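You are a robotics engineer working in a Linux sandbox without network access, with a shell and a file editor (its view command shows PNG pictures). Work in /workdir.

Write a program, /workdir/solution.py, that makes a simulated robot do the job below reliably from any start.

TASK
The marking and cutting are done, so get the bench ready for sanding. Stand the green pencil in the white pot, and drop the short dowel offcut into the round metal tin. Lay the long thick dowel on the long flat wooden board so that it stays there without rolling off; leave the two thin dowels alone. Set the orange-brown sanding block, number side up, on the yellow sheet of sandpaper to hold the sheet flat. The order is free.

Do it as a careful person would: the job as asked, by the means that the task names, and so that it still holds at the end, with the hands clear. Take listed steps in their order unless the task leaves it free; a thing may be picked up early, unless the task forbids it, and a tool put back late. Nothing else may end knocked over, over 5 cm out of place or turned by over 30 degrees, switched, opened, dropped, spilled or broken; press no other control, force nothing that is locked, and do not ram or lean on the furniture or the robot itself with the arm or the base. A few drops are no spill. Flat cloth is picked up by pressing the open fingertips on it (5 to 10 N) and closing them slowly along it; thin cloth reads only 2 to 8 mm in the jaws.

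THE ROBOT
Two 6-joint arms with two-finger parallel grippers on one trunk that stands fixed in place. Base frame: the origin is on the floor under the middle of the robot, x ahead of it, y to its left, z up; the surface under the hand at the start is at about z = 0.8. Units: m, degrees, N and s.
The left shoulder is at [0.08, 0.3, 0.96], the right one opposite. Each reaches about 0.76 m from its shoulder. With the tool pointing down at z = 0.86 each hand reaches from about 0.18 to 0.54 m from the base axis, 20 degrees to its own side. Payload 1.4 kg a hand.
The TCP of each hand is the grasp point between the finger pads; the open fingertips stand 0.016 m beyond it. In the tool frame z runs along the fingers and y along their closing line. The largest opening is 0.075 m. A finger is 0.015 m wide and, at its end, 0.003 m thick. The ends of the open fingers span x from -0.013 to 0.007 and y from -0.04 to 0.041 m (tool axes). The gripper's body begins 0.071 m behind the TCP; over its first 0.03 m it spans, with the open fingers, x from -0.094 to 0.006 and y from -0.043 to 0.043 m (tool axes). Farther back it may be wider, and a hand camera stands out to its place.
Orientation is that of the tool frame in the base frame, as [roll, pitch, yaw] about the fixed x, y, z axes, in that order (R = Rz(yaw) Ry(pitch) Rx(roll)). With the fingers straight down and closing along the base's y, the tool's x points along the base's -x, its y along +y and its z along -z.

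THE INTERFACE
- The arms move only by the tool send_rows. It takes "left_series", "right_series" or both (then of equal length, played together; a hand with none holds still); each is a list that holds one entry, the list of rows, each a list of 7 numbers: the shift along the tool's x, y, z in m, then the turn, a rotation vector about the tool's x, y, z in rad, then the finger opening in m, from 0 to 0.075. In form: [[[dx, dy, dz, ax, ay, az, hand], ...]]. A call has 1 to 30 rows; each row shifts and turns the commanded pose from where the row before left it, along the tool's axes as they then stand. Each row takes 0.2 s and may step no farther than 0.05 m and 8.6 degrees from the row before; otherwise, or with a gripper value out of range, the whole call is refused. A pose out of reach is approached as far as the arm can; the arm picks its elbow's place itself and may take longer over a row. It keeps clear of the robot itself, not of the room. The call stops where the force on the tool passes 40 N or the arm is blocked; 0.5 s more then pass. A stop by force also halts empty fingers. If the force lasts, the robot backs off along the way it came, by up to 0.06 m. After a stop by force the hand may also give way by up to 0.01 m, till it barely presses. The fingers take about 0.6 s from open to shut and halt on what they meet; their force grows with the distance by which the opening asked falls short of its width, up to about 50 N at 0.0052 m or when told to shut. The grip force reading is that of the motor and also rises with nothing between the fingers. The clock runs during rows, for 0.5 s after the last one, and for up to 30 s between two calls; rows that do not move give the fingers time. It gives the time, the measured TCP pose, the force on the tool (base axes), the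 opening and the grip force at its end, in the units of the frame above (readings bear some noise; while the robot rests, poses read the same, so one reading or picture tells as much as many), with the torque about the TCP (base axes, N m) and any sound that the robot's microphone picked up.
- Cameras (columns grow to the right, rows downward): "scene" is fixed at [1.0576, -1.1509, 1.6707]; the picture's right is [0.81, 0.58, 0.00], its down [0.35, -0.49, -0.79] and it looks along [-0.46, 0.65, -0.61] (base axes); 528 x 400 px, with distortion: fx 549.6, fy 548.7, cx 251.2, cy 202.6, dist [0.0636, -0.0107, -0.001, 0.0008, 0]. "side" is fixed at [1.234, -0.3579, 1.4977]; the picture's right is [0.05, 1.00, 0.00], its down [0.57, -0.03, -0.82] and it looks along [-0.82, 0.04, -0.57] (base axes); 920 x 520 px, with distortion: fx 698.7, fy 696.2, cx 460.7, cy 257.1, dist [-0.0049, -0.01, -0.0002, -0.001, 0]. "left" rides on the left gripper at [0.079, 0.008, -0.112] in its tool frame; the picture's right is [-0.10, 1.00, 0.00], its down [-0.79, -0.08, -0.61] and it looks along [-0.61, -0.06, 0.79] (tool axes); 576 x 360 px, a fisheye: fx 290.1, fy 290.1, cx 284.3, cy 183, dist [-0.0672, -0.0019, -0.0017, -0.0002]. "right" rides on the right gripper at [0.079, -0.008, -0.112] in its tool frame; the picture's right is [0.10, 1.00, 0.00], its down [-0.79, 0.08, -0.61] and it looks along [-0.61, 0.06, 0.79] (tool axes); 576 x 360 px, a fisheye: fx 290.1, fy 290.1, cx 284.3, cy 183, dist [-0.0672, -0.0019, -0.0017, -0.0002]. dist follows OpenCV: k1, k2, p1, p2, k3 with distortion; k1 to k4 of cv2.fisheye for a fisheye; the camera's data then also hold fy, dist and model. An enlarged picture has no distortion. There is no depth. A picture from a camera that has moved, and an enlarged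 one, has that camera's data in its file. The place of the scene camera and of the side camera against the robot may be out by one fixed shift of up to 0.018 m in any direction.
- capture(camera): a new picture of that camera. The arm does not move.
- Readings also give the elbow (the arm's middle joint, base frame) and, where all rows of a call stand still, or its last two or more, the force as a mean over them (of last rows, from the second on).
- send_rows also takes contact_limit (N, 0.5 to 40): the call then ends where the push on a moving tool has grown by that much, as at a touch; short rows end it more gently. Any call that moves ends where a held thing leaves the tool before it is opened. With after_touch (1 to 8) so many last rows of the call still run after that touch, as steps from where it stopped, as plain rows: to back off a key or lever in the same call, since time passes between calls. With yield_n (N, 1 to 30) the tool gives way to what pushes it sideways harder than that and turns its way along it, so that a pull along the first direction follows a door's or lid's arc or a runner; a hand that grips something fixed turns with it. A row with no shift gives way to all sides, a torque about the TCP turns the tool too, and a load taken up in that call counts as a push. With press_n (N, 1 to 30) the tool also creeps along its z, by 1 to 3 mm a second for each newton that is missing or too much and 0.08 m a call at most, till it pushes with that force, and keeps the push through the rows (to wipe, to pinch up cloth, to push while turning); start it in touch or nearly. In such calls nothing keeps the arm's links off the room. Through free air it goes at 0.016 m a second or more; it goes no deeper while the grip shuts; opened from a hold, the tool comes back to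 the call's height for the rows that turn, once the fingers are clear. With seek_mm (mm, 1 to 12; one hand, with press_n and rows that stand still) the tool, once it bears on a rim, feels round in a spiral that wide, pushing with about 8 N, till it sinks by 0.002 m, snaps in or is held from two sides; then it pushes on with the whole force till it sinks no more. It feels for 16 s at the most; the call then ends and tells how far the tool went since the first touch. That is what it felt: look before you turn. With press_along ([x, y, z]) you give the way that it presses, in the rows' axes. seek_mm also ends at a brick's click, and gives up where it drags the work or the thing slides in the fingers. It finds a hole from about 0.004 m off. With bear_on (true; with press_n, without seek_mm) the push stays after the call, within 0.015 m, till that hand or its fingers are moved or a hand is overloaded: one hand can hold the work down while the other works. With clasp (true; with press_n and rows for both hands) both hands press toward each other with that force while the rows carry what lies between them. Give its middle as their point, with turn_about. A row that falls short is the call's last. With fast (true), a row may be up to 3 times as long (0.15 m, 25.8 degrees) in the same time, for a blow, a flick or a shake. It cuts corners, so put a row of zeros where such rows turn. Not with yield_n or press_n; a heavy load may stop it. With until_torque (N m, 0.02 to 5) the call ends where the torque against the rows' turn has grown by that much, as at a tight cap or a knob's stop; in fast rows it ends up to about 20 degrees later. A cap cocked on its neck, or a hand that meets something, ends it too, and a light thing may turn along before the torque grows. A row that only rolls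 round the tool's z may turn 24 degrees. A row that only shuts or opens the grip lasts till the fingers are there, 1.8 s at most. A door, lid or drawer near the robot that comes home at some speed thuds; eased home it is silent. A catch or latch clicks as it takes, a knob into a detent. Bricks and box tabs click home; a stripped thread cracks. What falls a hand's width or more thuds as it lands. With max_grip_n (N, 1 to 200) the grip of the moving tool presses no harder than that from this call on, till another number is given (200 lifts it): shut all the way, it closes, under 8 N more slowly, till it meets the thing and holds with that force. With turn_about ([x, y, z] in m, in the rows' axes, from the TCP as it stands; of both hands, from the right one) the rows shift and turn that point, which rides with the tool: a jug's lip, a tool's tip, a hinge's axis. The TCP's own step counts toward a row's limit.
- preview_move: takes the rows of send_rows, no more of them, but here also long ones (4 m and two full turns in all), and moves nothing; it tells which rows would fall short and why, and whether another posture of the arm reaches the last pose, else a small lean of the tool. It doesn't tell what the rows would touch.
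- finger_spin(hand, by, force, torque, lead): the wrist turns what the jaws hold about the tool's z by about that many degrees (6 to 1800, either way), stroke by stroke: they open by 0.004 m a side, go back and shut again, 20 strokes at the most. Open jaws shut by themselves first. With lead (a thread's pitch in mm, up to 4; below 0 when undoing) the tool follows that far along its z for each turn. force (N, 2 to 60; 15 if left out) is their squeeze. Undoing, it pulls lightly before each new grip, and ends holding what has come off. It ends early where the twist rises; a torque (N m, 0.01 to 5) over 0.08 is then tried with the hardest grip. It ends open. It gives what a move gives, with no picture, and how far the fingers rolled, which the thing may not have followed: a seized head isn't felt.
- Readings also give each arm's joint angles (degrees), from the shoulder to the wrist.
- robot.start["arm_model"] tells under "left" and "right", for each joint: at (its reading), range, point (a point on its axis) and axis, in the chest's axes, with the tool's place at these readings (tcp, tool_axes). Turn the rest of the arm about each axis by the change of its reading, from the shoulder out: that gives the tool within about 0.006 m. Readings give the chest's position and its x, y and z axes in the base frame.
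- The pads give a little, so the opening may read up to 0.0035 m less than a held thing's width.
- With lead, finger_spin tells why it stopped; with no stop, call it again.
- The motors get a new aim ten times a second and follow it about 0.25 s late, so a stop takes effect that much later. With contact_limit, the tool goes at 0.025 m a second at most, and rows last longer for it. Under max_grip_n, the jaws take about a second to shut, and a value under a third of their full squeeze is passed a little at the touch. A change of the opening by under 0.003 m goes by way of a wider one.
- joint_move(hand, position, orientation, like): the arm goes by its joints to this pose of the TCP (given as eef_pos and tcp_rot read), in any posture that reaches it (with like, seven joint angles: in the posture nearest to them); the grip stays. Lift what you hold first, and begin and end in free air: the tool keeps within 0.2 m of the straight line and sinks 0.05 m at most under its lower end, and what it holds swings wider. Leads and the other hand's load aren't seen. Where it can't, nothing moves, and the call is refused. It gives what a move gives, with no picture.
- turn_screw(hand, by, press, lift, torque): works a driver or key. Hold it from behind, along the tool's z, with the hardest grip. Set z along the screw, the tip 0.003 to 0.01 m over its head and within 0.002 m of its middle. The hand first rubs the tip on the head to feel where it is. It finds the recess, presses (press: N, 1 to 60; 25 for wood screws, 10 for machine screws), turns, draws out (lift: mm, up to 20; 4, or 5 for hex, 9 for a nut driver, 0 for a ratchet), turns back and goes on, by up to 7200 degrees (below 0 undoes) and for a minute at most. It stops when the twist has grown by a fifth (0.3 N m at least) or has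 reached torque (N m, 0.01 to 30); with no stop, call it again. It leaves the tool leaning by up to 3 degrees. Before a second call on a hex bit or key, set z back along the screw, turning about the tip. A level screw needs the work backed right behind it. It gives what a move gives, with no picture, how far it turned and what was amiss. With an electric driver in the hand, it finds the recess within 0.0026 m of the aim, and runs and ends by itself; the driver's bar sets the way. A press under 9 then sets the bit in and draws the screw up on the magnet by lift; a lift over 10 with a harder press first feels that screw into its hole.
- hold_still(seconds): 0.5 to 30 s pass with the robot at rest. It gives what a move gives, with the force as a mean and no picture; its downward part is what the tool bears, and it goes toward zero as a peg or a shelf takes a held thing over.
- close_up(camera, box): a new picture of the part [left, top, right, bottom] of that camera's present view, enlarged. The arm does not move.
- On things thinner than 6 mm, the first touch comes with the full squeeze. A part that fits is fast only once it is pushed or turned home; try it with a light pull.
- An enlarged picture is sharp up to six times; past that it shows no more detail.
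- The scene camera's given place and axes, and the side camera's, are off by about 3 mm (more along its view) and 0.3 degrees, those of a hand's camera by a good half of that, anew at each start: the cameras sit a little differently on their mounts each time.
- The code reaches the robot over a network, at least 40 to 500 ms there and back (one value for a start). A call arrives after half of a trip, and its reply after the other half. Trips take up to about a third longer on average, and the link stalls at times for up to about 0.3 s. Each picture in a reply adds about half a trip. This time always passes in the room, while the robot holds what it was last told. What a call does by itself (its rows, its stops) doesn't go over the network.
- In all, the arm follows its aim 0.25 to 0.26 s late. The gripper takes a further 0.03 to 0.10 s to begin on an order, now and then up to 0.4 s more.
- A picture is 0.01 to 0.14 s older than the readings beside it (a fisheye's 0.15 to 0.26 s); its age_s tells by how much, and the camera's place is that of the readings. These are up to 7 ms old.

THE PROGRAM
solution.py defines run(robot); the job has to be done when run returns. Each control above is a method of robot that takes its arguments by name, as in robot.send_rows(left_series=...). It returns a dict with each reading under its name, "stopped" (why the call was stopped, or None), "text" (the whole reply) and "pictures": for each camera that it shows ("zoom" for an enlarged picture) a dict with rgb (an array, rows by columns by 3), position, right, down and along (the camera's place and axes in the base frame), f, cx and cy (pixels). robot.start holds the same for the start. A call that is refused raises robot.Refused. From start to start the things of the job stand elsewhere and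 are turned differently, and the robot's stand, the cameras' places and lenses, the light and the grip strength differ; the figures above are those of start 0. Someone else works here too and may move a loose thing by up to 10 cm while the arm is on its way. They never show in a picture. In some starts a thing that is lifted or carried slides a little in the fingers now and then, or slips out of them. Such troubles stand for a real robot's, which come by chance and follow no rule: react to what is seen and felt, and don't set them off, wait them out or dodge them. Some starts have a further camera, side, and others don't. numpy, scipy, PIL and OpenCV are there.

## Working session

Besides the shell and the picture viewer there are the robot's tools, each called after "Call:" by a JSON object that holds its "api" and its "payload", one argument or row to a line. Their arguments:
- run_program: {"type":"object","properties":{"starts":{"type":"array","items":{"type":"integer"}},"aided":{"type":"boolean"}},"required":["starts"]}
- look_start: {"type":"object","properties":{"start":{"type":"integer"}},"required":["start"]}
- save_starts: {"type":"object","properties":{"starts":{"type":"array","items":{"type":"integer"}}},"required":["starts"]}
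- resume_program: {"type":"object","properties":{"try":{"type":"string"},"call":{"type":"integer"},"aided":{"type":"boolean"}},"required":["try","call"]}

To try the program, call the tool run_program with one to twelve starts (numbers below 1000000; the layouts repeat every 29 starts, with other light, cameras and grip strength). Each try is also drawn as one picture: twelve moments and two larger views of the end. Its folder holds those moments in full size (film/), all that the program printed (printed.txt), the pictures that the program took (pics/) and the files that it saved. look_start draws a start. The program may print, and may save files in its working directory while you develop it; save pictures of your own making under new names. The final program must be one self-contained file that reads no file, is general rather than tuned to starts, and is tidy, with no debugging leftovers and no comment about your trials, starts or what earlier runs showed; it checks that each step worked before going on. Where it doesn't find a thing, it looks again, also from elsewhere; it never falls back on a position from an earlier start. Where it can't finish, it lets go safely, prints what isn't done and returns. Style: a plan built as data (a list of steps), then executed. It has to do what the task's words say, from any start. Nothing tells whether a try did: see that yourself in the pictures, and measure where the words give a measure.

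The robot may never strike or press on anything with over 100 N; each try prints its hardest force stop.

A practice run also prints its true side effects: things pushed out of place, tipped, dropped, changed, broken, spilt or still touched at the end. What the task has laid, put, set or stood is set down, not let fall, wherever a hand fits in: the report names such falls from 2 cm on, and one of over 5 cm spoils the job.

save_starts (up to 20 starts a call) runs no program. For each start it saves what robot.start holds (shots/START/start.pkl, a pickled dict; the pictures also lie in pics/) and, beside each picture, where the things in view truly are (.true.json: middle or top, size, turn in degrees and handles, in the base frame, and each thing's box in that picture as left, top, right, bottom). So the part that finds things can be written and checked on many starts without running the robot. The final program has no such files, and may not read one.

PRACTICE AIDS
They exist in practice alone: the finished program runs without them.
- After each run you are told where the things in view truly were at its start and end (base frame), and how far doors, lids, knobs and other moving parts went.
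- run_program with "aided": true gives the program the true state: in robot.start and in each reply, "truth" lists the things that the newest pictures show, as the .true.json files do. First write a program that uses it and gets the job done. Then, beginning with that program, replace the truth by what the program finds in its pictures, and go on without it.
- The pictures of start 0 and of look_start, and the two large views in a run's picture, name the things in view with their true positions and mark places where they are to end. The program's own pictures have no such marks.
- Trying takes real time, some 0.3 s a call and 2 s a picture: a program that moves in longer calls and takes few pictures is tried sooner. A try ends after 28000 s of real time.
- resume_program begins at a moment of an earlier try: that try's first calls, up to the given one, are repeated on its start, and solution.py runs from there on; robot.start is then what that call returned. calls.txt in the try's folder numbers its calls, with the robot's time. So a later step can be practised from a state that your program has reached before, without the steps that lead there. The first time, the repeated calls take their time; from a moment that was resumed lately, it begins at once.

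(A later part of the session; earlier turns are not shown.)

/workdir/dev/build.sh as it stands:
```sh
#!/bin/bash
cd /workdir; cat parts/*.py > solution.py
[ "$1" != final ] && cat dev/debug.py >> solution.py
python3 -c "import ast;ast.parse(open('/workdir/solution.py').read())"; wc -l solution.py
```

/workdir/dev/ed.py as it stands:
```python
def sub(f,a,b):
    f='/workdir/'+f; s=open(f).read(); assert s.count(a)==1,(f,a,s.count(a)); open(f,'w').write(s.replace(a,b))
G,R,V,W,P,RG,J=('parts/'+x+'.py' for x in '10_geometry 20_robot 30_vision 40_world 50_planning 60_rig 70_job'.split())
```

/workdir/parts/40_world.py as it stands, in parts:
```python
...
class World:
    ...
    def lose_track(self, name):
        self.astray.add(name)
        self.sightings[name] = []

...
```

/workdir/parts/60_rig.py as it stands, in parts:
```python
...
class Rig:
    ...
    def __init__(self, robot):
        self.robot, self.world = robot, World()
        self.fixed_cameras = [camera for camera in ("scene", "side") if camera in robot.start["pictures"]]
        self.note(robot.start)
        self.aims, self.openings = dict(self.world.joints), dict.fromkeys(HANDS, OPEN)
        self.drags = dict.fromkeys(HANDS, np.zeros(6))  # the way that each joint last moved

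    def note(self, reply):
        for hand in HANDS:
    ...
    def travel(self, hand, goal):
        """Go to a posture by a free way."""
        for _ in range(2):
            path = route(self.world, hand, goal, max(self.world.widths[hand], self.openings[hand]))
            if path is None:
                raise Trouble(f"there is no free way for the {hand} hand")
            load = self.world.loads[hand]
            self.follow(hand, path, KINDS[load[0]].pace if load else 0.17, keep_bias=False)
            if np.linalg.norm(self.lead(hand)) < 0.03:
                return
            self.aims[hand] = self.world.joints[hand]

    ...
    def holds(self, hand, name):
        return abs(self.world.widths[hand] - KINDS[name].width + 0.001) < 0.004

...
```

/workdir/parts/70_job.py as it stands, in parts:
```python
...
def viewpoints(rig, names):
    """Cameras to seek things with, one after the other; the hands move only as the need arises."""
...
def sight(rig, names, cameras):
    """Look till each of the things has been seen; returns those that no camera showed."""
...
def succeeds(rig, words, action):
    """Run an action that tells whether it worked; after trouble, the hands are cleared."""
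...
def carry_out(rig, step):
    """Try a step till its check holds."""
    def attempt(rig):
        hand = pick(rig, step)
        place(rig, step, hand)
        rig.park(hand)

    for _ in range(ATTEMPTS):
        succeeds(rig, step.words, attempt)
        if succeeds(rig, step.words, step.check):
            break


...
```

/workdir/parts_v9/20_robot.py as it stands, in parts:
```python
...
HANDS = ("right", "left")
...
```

Call:
{"api": "run_program", "payload": {
  "starts": [335,340,342,336],
  "aided": true
}}

```text
start 335: the program ran to its end; ended at 530 s after 304 calls; force stops 0; side effects: none; picture: runs/038_start335/film.png
truly, at the start (base frame, m): pencil middle [0.512, -0.416, 0.804], turned -106.0 degrees; pen pot middle [0.622, -0.64, 0.85], turned -112.0 degrees; dowel end middle [0.683, -0.431, 0.815], turned 58.0 degrees; scrap tin middle [0.635, -0.307, 0.835], turned -127.0 degrees; thick four-spot dowel middle [0.45, -0.38, 0.816], turned 90.0 degrees; backer board top top [0.331, -0.382, 0.838], turned 93.0 degrees; coarse sanding block middle [0.488, 0.088, 0.816], turned -6.0 degrees; sandpaper sheet middle [0.57, -0.16, 0.8], its own corners [[0.649, -0.204, 0.8], [0.629, -0.091, 0.8], [0.491, -0.115, 0.8], [0.511, -0.229, 0.8]], 100% lying open; tape measure middle [0.34, 0.27, 0.833], turned 110.0 degrees; sander switch middle [0.451, 0.457, 0.887], slid to 0.0 (shut 0.0, open 0.016); palm sander middle [0.415, 0.474, 0.867], turned 164.0 degrees; battery pack middle [0.339, 0.518, 0.885], turned 162.0 degrees; backer board middle [0.331, -0.382, 0.819], turned 93.0 degrees; fine sanding block middle [0.7, 0.28, 0.816], turned 82.0 degrees; cordless drill middle [0.399, -0.908, 0.936], turned -62.0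 degrees; battery pack middle [0.398, -0.906, 0.823], turned -62.0 degrees
truly, at the end (base frame, m): pencil middle [0.601, -0.402, 0.804], turned -64.0 degrees; pen pot middle [0.624, -0.64, 0.85], turned -111.0 degrees; dowel end middle [0.683, -0.431, 0.815], turned 58.0 degrees; scrap tin middle [0.635, -0.307, 0.835], turned -127.0 degrees; thick four-spot dowel middle [0.507, -0.374, 0.816], turned 94.0 degrees; backer board top top [0.331, -0.382, 0.838], turned 93.0 degrees; coarse sanding block middle [0.488, 0.088, 0.816], turned -6.0 degrees; sandpaper sheet middle [0.566, -0.159, 0.8], its own corners [[0.645, -0.203, 0.8], [0.624, -0.09, 0.8], [0.486, -0.115, 0.8], [0.507, -0.228, 0.8]], 100% lying open; tape measure middle [0.34, 0.27, 0.833], turned 110.0 degrees; backer board middle [0.331, -0.382, 0.819], turned 93.0 degrees; sander switch middle [0.451, 0.457, 0.887], slid to 0.0 (shut 0.0, open 0.016); battery pack middle [0.339, 0.518, 0.885], turned 162.0 degrees; palm sander middle [0.415, 0.474, 0.867], turned 164.0 degrees
truly, parts that move: sander switch slides from 0 (shut) to 16 (open) mm: 0 at the start, 0 to 0 on the way, 0 at the end; drill direction switch slides from -6 (shut) to 6 (open) mm: 6 at the start, 6 to 6 on the way, 6 at the end
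45 dropped at 0.066 -> across 65 along 1 z -38 yaw 0
50 check dowel_lies_on_board False in 4 calls
#54 JUMP right thin dowel 14 
75 swing True across 91 along -1 z -38 yaw -5
114 end across -1 along 1 z 0 yaw 0
141 dropped at 0.056 -> across 221 along 10 z -38 yaw 1
#144 JUMP scene dowel 173 
#144 JUMP scene pencil 154 
146 check dowel_lies_on_board False in 4 calls
#165 STOPPED stopped in row 22 (right hand): the held thing left the tool; the commanded pose is now the measured one
While trying to lay the thick dowel on the board: the dowel slipped out of the fingers
#171 JUMP scene dowel 44 
173 check dowel_lies_on_board False in 4 calls
210 end across -0 along 0 z 0 yaw 0
237 dropped at 0.047 -> across 175 along -0 z -38 yaw 1
#240 JUMP scene dowel 132 
242 check dowel_lies_on_board False in 4 calls
280 end across -1 along 1 z 0 yaw 0
#300 STOPPED stopped in row 13 (right hand): the held thing left the tool; the commanded pose is now the measured one
the dowel slipped out of the fingers

start 340: the program ran to its end; ended at 534 s after 302 calls; force stops 0; side effects: none; picture: runs/038_start340/film.png
truly, at the start (base frame, m): pencil middle [0.47, -0.41, 0.804], turned 90.0 degrees; pen pot middle [0.492, -0.68, 0.85], turned 8.0 degrees; dowel end middle [0.601, -0.494, 0.815], turned -54.0 degrees; scrap tin middle [0.539, -0.326, 0.835], turned -87.0 degrees; thick four-spot dowel middle [0.4, -0.38, 0.816], turned 90.0 degrees; backer board top top [0.281, -0.382, 0.838], turned 93.0 degrees; coarse sanding block middle [0.584, -0.006, 0.816], turned -142.0 degrees; sandpaper sheet middle [0.52, -0.16, 0.8], its own corners [[0.599, -0.204, 0.8], [0.579, -0.091, 0.8], [0.441, -0.115, 0.8], [0.461, -0.229, 0.8]], 100% lying open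; tape measure middle [0.29, 0.27, 0.833], turned 110.0 degrees; backer board middle [0.281, -0.382, 0.819], turned 93.0 degrees; sander switch middle [0.401, 0.457, 0.887], slid to 0.0 (shut 0.0, open 0.016); palm sander middle [0.365, 0.474, 0.867], turned 164.0 degrees; battery pack middle [0.289, 0.518, 0.885], turned 162.0 degrees; fine sanding block middle [0.65, 0.28, 0.816], turned 82.0 degrees; thin dowel middle [0.697, -0.29, 0.808], turned 90.0 degrees; thin dowel middle [0.736, -0.32, 0.808], turned 90.0 degrees
truly, at the end (base frame, m): pencil middle [0.476, -0.38, 0.804], turned 90.0 degrees; pen pot middle [0.496, -0.68, 0.85], turned 9.0 degrees; dowel end middle [0.601, -0.494, 0.815], turned -54.0 degrees; scrap tin middle [0.539, -0.326, 0.835], turned -87.0 degrees; thick four-spot dowel middle [0.28, -0.382, 0.854], turned 93.0 degrees; backer board top top [0.281, -0.382, 0.838], turned 93.0 degrees; coarse sanding block middle [0.584, -0.006, 0.816], turned -142.0 degrees; sandpaper sheet middle [0.52, -0.16, 0.8], its own corners [[0.599, -0.205, 0.8], [0.579, -0.091, 0.8], [0.441, -0.116, 0.8], [0.461, -0.229, 0.8]], 100% lying open; tape measure middle [0.29, 0.27, 0.833], turned 110.0 degrees; sander switch middle [0.401, 0.457, 0.887], slid to 0.0 (shut 0.0, open 0.016); backer board middle [0.281, -0.382, 0.819], turned 93.0 degrees; palm sander middle [0.365, 0.474, 0.867], turned 164.0 degrees; battery pack middle [0.289, 0.518, 0.885], turned 162.0 degrees; fine sanding block middle [0.65, 0.28, 0.816], turned 82.0 degrees
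truly, parts that move: sander switch slides from 0 (shut) to 16 (open) mm: 0 at the start, 0 to 0 on the way, 0 at the end
47 dropped at 0.066 -> across 67 along 3 z -38 yaw 0
52 check dowel_lies_on_board False in 4 calls
77 swing True across 95 along 3 z -38 yaw -4
113 end across -0 along 0 z 0 yaw 0
#133 STOPPED stopped in row 16 (right hand): the held thing left the tool; the commanded pose is now the measured one
the dowel slipped out of the fingers
#138 JUMP scene dowel 106 
163 dropped at 0.047 -> across 143 along 3 z -38 yaw 0
#166 JUMP scene dowel 106 
#166 JUMP scene pencil 31 
168 check dowel_lies_on_board False in 4 calls
#187 STOPPED stopped in row 8 (right hand): the held thing left the tool; the commanded pose is now the measured one
While trying to lay the thick dowel on the board: the dowel slipped out of the fingers
#193 JUMP scene dowel 19 
195 check dowel_lies_on_board False in 4 calls
233 end across -2 along -1 z 0 yaw 0
260 dropped at 0.041 -> across 44 along -1 z 0 yaw 1
265 check dowel_lies_on_board False in 4 calls
301 end across -1 along 0 z 0 yaw 0

start 342: the program ran to its end; ended at 503 s after 250 calls; force stops 0; side effects: none; picture: runs/038_start342/film.png
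truly, at the start (base frame, m): pencil middle [0.447, -0.324, 0.804], turned 94.0 degrees; pen pot middle [0.571, -0.633, 0.85], turned 103.0 degrees; dowel end middle [0.648, -0.504, 0.815], turned -36.0 degrees; scrap tin middle [0.569, -0.281, 0.835], turned -162.0 degrees; thick four-spot dowel middle [0.4, -0.33, 0.816], turned 90.0 degrees; backer board top top [0.281, -0.332, 0.838], turned 93.0 degrees; coarse sanding block middle [0.467, 0.134, 0.816], turned -17.0 degrees; sandpaper sheet middle [0.52, -0.11, 0.8], its own corners [[0.599, -0.154, 0.8], [0.579, -0.041, 0.8], [0.441, -0.065, 0.8], [0.461, -0.179, 0.8]], 100% lying open; tape measure middle [0.29, 0.32, 0.833], turned 110.0 degrees; backer board middle [0.281, -0.332, 0.819], turned 93.0 degrees; sander switch middle [0.401, 0.507, 0.887], slid to 0.0 (shut 0.0, open 0.016); palm sander middle [0.365, 0.524, 0.867], turned 164.0 degrees; fine sanding block middle [0.65, 0.33, 0.816], turned 82.0 degrees; battery pack middle [0.289, 0.568, 0.885], turned 162.0 degrees; thin dowel middle [0.697, -0.24, 0.808], turned 90.0 degrees; thin dowel middle [0.736, -0.27, 0.808], turned 90.0 degrees
truly, at the end (base frame, m): pencil middle [0.528, -0.323, 0.804], turned 94.0 degrees; pen pot middle [0.572, -0.633, 0.85], turned 103.0 degrees; dowel end middle [0.648, -0.504, 0.815], turned -36.0 degrees; scrap tin middle [0.579, -0.28, 0.835], turned -164.0 degrees; thick four-spot dowel middle [0.28, -0.33, 0.854], turned 93.0 degrees; backer board top top [0.281, -0.332, 0.838], turned 93.0 degrees; coarse sanding block middle [0.467, 0.134, 0.816], turned -17.0 degrees; sandpaper sheet middle [0.519, -0.109, 0.8], its own corners [[0.598, -0.154, 0.8], [0.578, -0.041, 0.8], [0.44, -0.065, 0.8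], [0.46, -0.178, 0.8]], 100% lying open; tape measure middle [0.29, 0.32, 0.833], turned 110.0 degrees; backer board middle [0.281, -0.332, 0.819], turned 93.0 degrees; sander switch middle [0.401, 0.507, 0.887], slid to 0.0 (shut 0.0, open 0.016); palm sander middle [0.365, 0.524, 0.867], turned 164.0 degrees; battery pack middle [0.289, 0.568, 0.885], turned 162.0 degrees; fine sanding block middle [0.65, 0.33, 0.816], turned 82.0 degrees
truly, parts that move: sander switch slides from 0 (shut) to 16 (open) mm: 0 at the start, 0 to 0 on the way, 0 at the end; drill direction switch slides from -6 (shut) to 6 (open) mm: 6 at the start, 6 to 6 on the way, 6 at the end
the dowel slipped out of the fingers
#36 STOPPED stopped in row 1 (right hand): the held thing left the tool; the commanded pose is now the measured one
While clearing the right hand: stopped in row 1 (right hand): the held thing left the tool; the commanded pose is now the measured one
66 dropped at 0.056 -> across 228 along 2 z -37 yaw -1
#69 JUMP scene dowel 181 
#69 JUMP scene pencil 82 
71 check dowel_lies_on_board False in 4 calls
111 end across -3 along 0 z 0 yaw 0
138 dropped at 0.047 -> across 185 along 1 z -38 yaw 2
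#141 JUMP scene dowel 151 
143 check dowel_lies_on_board False in 4 calls
180 end across 0 along 1 z 0 yaw 0
207 dropped at 0.041 -> across 132 along -2 z -38 yaw 0
#210 JUMP scene dowel 88 
212 check dowel_lies_on_board False in 4 calls
249 end across -1 along 2 z 0 yaw 0

start 336: the program ran to its end; ended at 623 s after 315 calls; force stops 0; side effects: none; picture: runs/038_start336/film.png
truly, at the start (base frame, m): pencil middle [0.534, -0.419, 0.804], turned -176.0 degrees; pen pot middle [0.496, -0.589, 0.85], turned -26.0 degrees; dowel end middle [0.611, -0.523, 0.815], turned -107.0 degrees; scrap tin middle [0.528, -0.306, 0.835], turned -89.0 degrees; thick four-spot dowel middle [0.4, -0.33, 0.816], turned 90.0 degrees; backer board top top [0.281, -0.332, 0.838], turned 93.0 degrees; coarse sanding block middle [0.558, 0.153, 0.816], turned 48.0 degrees; sandpaper sheet middle [0.52, -0.11, 0.8], its own corners [[0.599, -0.154, 0.8], [0.579, -0.041, 0.8], [0.441, -0.065, 0.8], [0.461, -0.179, 0.8]], 100% lying open; tape measure middle [0.29, 0.32, 0.833], turned 110.0 degrees; sander switch middle [0.401, 0.507, 0.887], slid to 0.0 (shut 0.0, open 0.016); palm sander middle [0.365, 0.524, 0.867], turned 164.0 degrees; fine sanding block middle [0.65, 0.33, 0.816], turned 82.0 degrees; cordless drill middle [0.349, -0.858, 0.936], turned -62.0 degrees; battery pack middle [0.348, -0.856, 0.823], turned -62.0 degrees; drill direction switch middle [0.351, -0.85, 0.962], slid to 0.006 (shut -0.006, open 0.006); battery pack middle [0.289, 0.568, 0.885], turned 162.0 degrees
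truly, at the end (base frame, m): pencil middle [0.535, -0.419, 0.804], turned -176.0 degrees; pen pot middle [0.498, -0.589, 0.85], turned -27.0 degrees; dowel end middle [0.611, -0.523, 0.815], turned -107.0 degrees; scrap tin middle [0.595, -0.333, 0.835], turned -89.0 degrees; thick four-spot dowel middle [0.28, -0.333, 0.854], turned 93.0 degrees; backer board top top [0.281, -0.332, 0.838], turned 93.0 degrees; coarse sanding block middle [0.558, 0.153, 0.816], turned 48.0 degrees; sandpaper sheet middle [0.52, -0.11, 0.8], its own corners [[0.599, -0.154, 0.8], [0.579, -0.041, 0.8], [0.441, -0.065, 0.8], [0.461, -0.179, 0.8]], 100% lying open; tape measure middle [0.29, 0.32, 0.833], turned 110.0 degrees; backer board middle [0.281, -0.332, 0.819], turned 93.0 degrees; sander switch middle [0.401, 0.507, 0.887], slid to 0.0 (shut 0.0, open 0.016); palm sander middle [0.365, 0.524, 0.867], turned 164.0 degrees; battery pack middle [0.289, 0.568, 0.885], turned 162.0 degrees; fine sanding block middle [0.65, 0.33, 0.816], turned 82.0 degrees
truly, parts that move: sander switch slides from 0 (shut) to 16 (open) mm: 0 at the start, 0 to 0 on the way, 0 at the end; drill direction switch slides from -6 (shut) to 6 (open) mm: 6 at the start, 6 to 6 on the way, 6 at the end; drill trigger slides from 0 (shut) to 10 (open) mm: -0 at the start, -0 to -0 on the way, -0 at the end
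44 dropped at 0.066 -> across 68 along 0 z -38 yaw 0
49 check dowel_lies_on_board False in 4 calls
74 swing True across 97 along -0 z -38 yaw -5
110 end across -1 along -1 z 0 yaw 0
137 dropped at 0.056 -> across 81 along 1 z -38 yaw -1
#140 JUMP scene dowel 25 
142 check dowel_lies_on_board False in 4 calls
178 end across 0 along 1 z 0 yaw 0
205 dropped at 0.047 -> across 151 along 0 z -38 yaw 0
#208 JUMP scene dowel 103 
210 check dowel_lies_on_board False in 4 calls
#217 JUMP right tin 73 
246 end across 1 along -1 z 0 yaw 0
273 dropped at 0.041 -> across 150 along 4 z -38 yaw 0
#276 JUMP scene dowel 107 
278 check dowel_lies_on_board False in 4 calls
314 end across -1 along -1 z 0 yaw 0
```

```bash
cd /workdir; export OPENBLAS_NUM_THREADS=1; cat > dev/e.py <<'E'
from ed import *
sub(RG,'''        self.drags = dict.fromkeys(HANDS, np.zeros(6))  # the way that each joint last moved
''','''        self.drags = dict.fromkeys(HANDS, np.zeros(6))  # the way that each joint last moved
        self.missing = set()  # things that the last search for them did not find
''')
sub(J,'''    for _ in range(2):
        names = sight(rig, names, viewpoints(rig, names))
        if not names:
            return
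        for name in names:
            rig.world.lose_track(name)
''','''    rig.missing -= set(names)
    for _ in range(2):
        names = sight(rig, names, viewpoints(rig, names))
        if not names:
            return
        for name in names:
            rig.world.lose_track(name)
    rig.missing |= names
''')
sub(J,'"""Try a step till its check holds."""','"""Try a step till its check holds; one whose thing is missing is left for the next round."""')
sub(J,'''        if succeeds(rig, step.words, step.check):
            break''','''        if succeeds(rig, step.words, step.check) or step.thing in rig.missing:
            break''')
E
cd dev && python3 e.py && cd ..; cat dev/t_mc2.py; tail -15 dev/mc2.txt | cut -c1-200; grep -h JUMP runs/0[12]*/trace.txt | awk '$5>35 && $6==""{print $4}' | sort | uniq -c
```

```text
from t_mc import *
for op in (0.052,0.044):
  KINDS['offcut'].opening=op
  for name,seeds in (('tin',[16, 45, 50, 74, 88, 95, 103]),('offcut',[5, 23, 28, 32, 47, 56, 114,12])):
    o=[]
    for seed in seeds:
        w,d=make(seed%29,name if seed!=12 else 'pot',np.random.default_rng(seed)); w.forget("pencil"); c=choose_grip(w,PLAN[1]); o.append(f'{seed}:'+(desc(w,c)+f' r{np.degrees(np.arcsin(c.tool.R[2,1])):.0f}' if c else 'NONE'))
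    print(op,name,o)
5 5 offcut [ 30.6 -85.1] ['offcut'] grip [ 705.6 -612.1] 1 [ 650. -366.]
23 23 offcut [-28.3 -77. ] ['offcut'] grip [ 619.7 -581. ] -36 [ 569. -281.]
28 28 offcut [ 56.3 -75.6] ['offcut'] grip [ 627.3 -669.6] 84 [ 619. -363.]
32 3 offcut [42.  66.4] ['offcut'] grip [ 632.  -492.6] -86 [ 547. -447.]
47 18 offcut [ -4.5 -87.6] ['offcut'] grip [ 680.5 -661.6] 121 [ 640. -316.]
56 27 offcut [ -7.6 -50.3] ['offcut'] grip [ 617.4 -676.3] -61 [ 579. -353.]
114 27 offcut [ -7.9 -56.6] ['offcut'] grip [ 617.1 -682.6] -61 [ 579. -353.]
offcut 7 of 116 [5, 23, 28, 32, 47, 56, 114]
block 0 of 116 []
sheet 0 of 116 []
     56 block
      4 dowel
     11 offcut
     12 pencil
      2 pot
      1 sheet
      3 tin
```

```bash
cd /workdir; dev/build.sh final; cp solution.py dev/final_b.py; md5sum solution.py; awk 'length>120{print FILENAME": "FNR": "length}' solution.py; python3 -m pyflakes solution.py 2>&1 | head
```

```text
1837 solution.py
8ea10f30c001e2492242cf444d0b6012  solution.py
python3.13: No module named pyflakes
```

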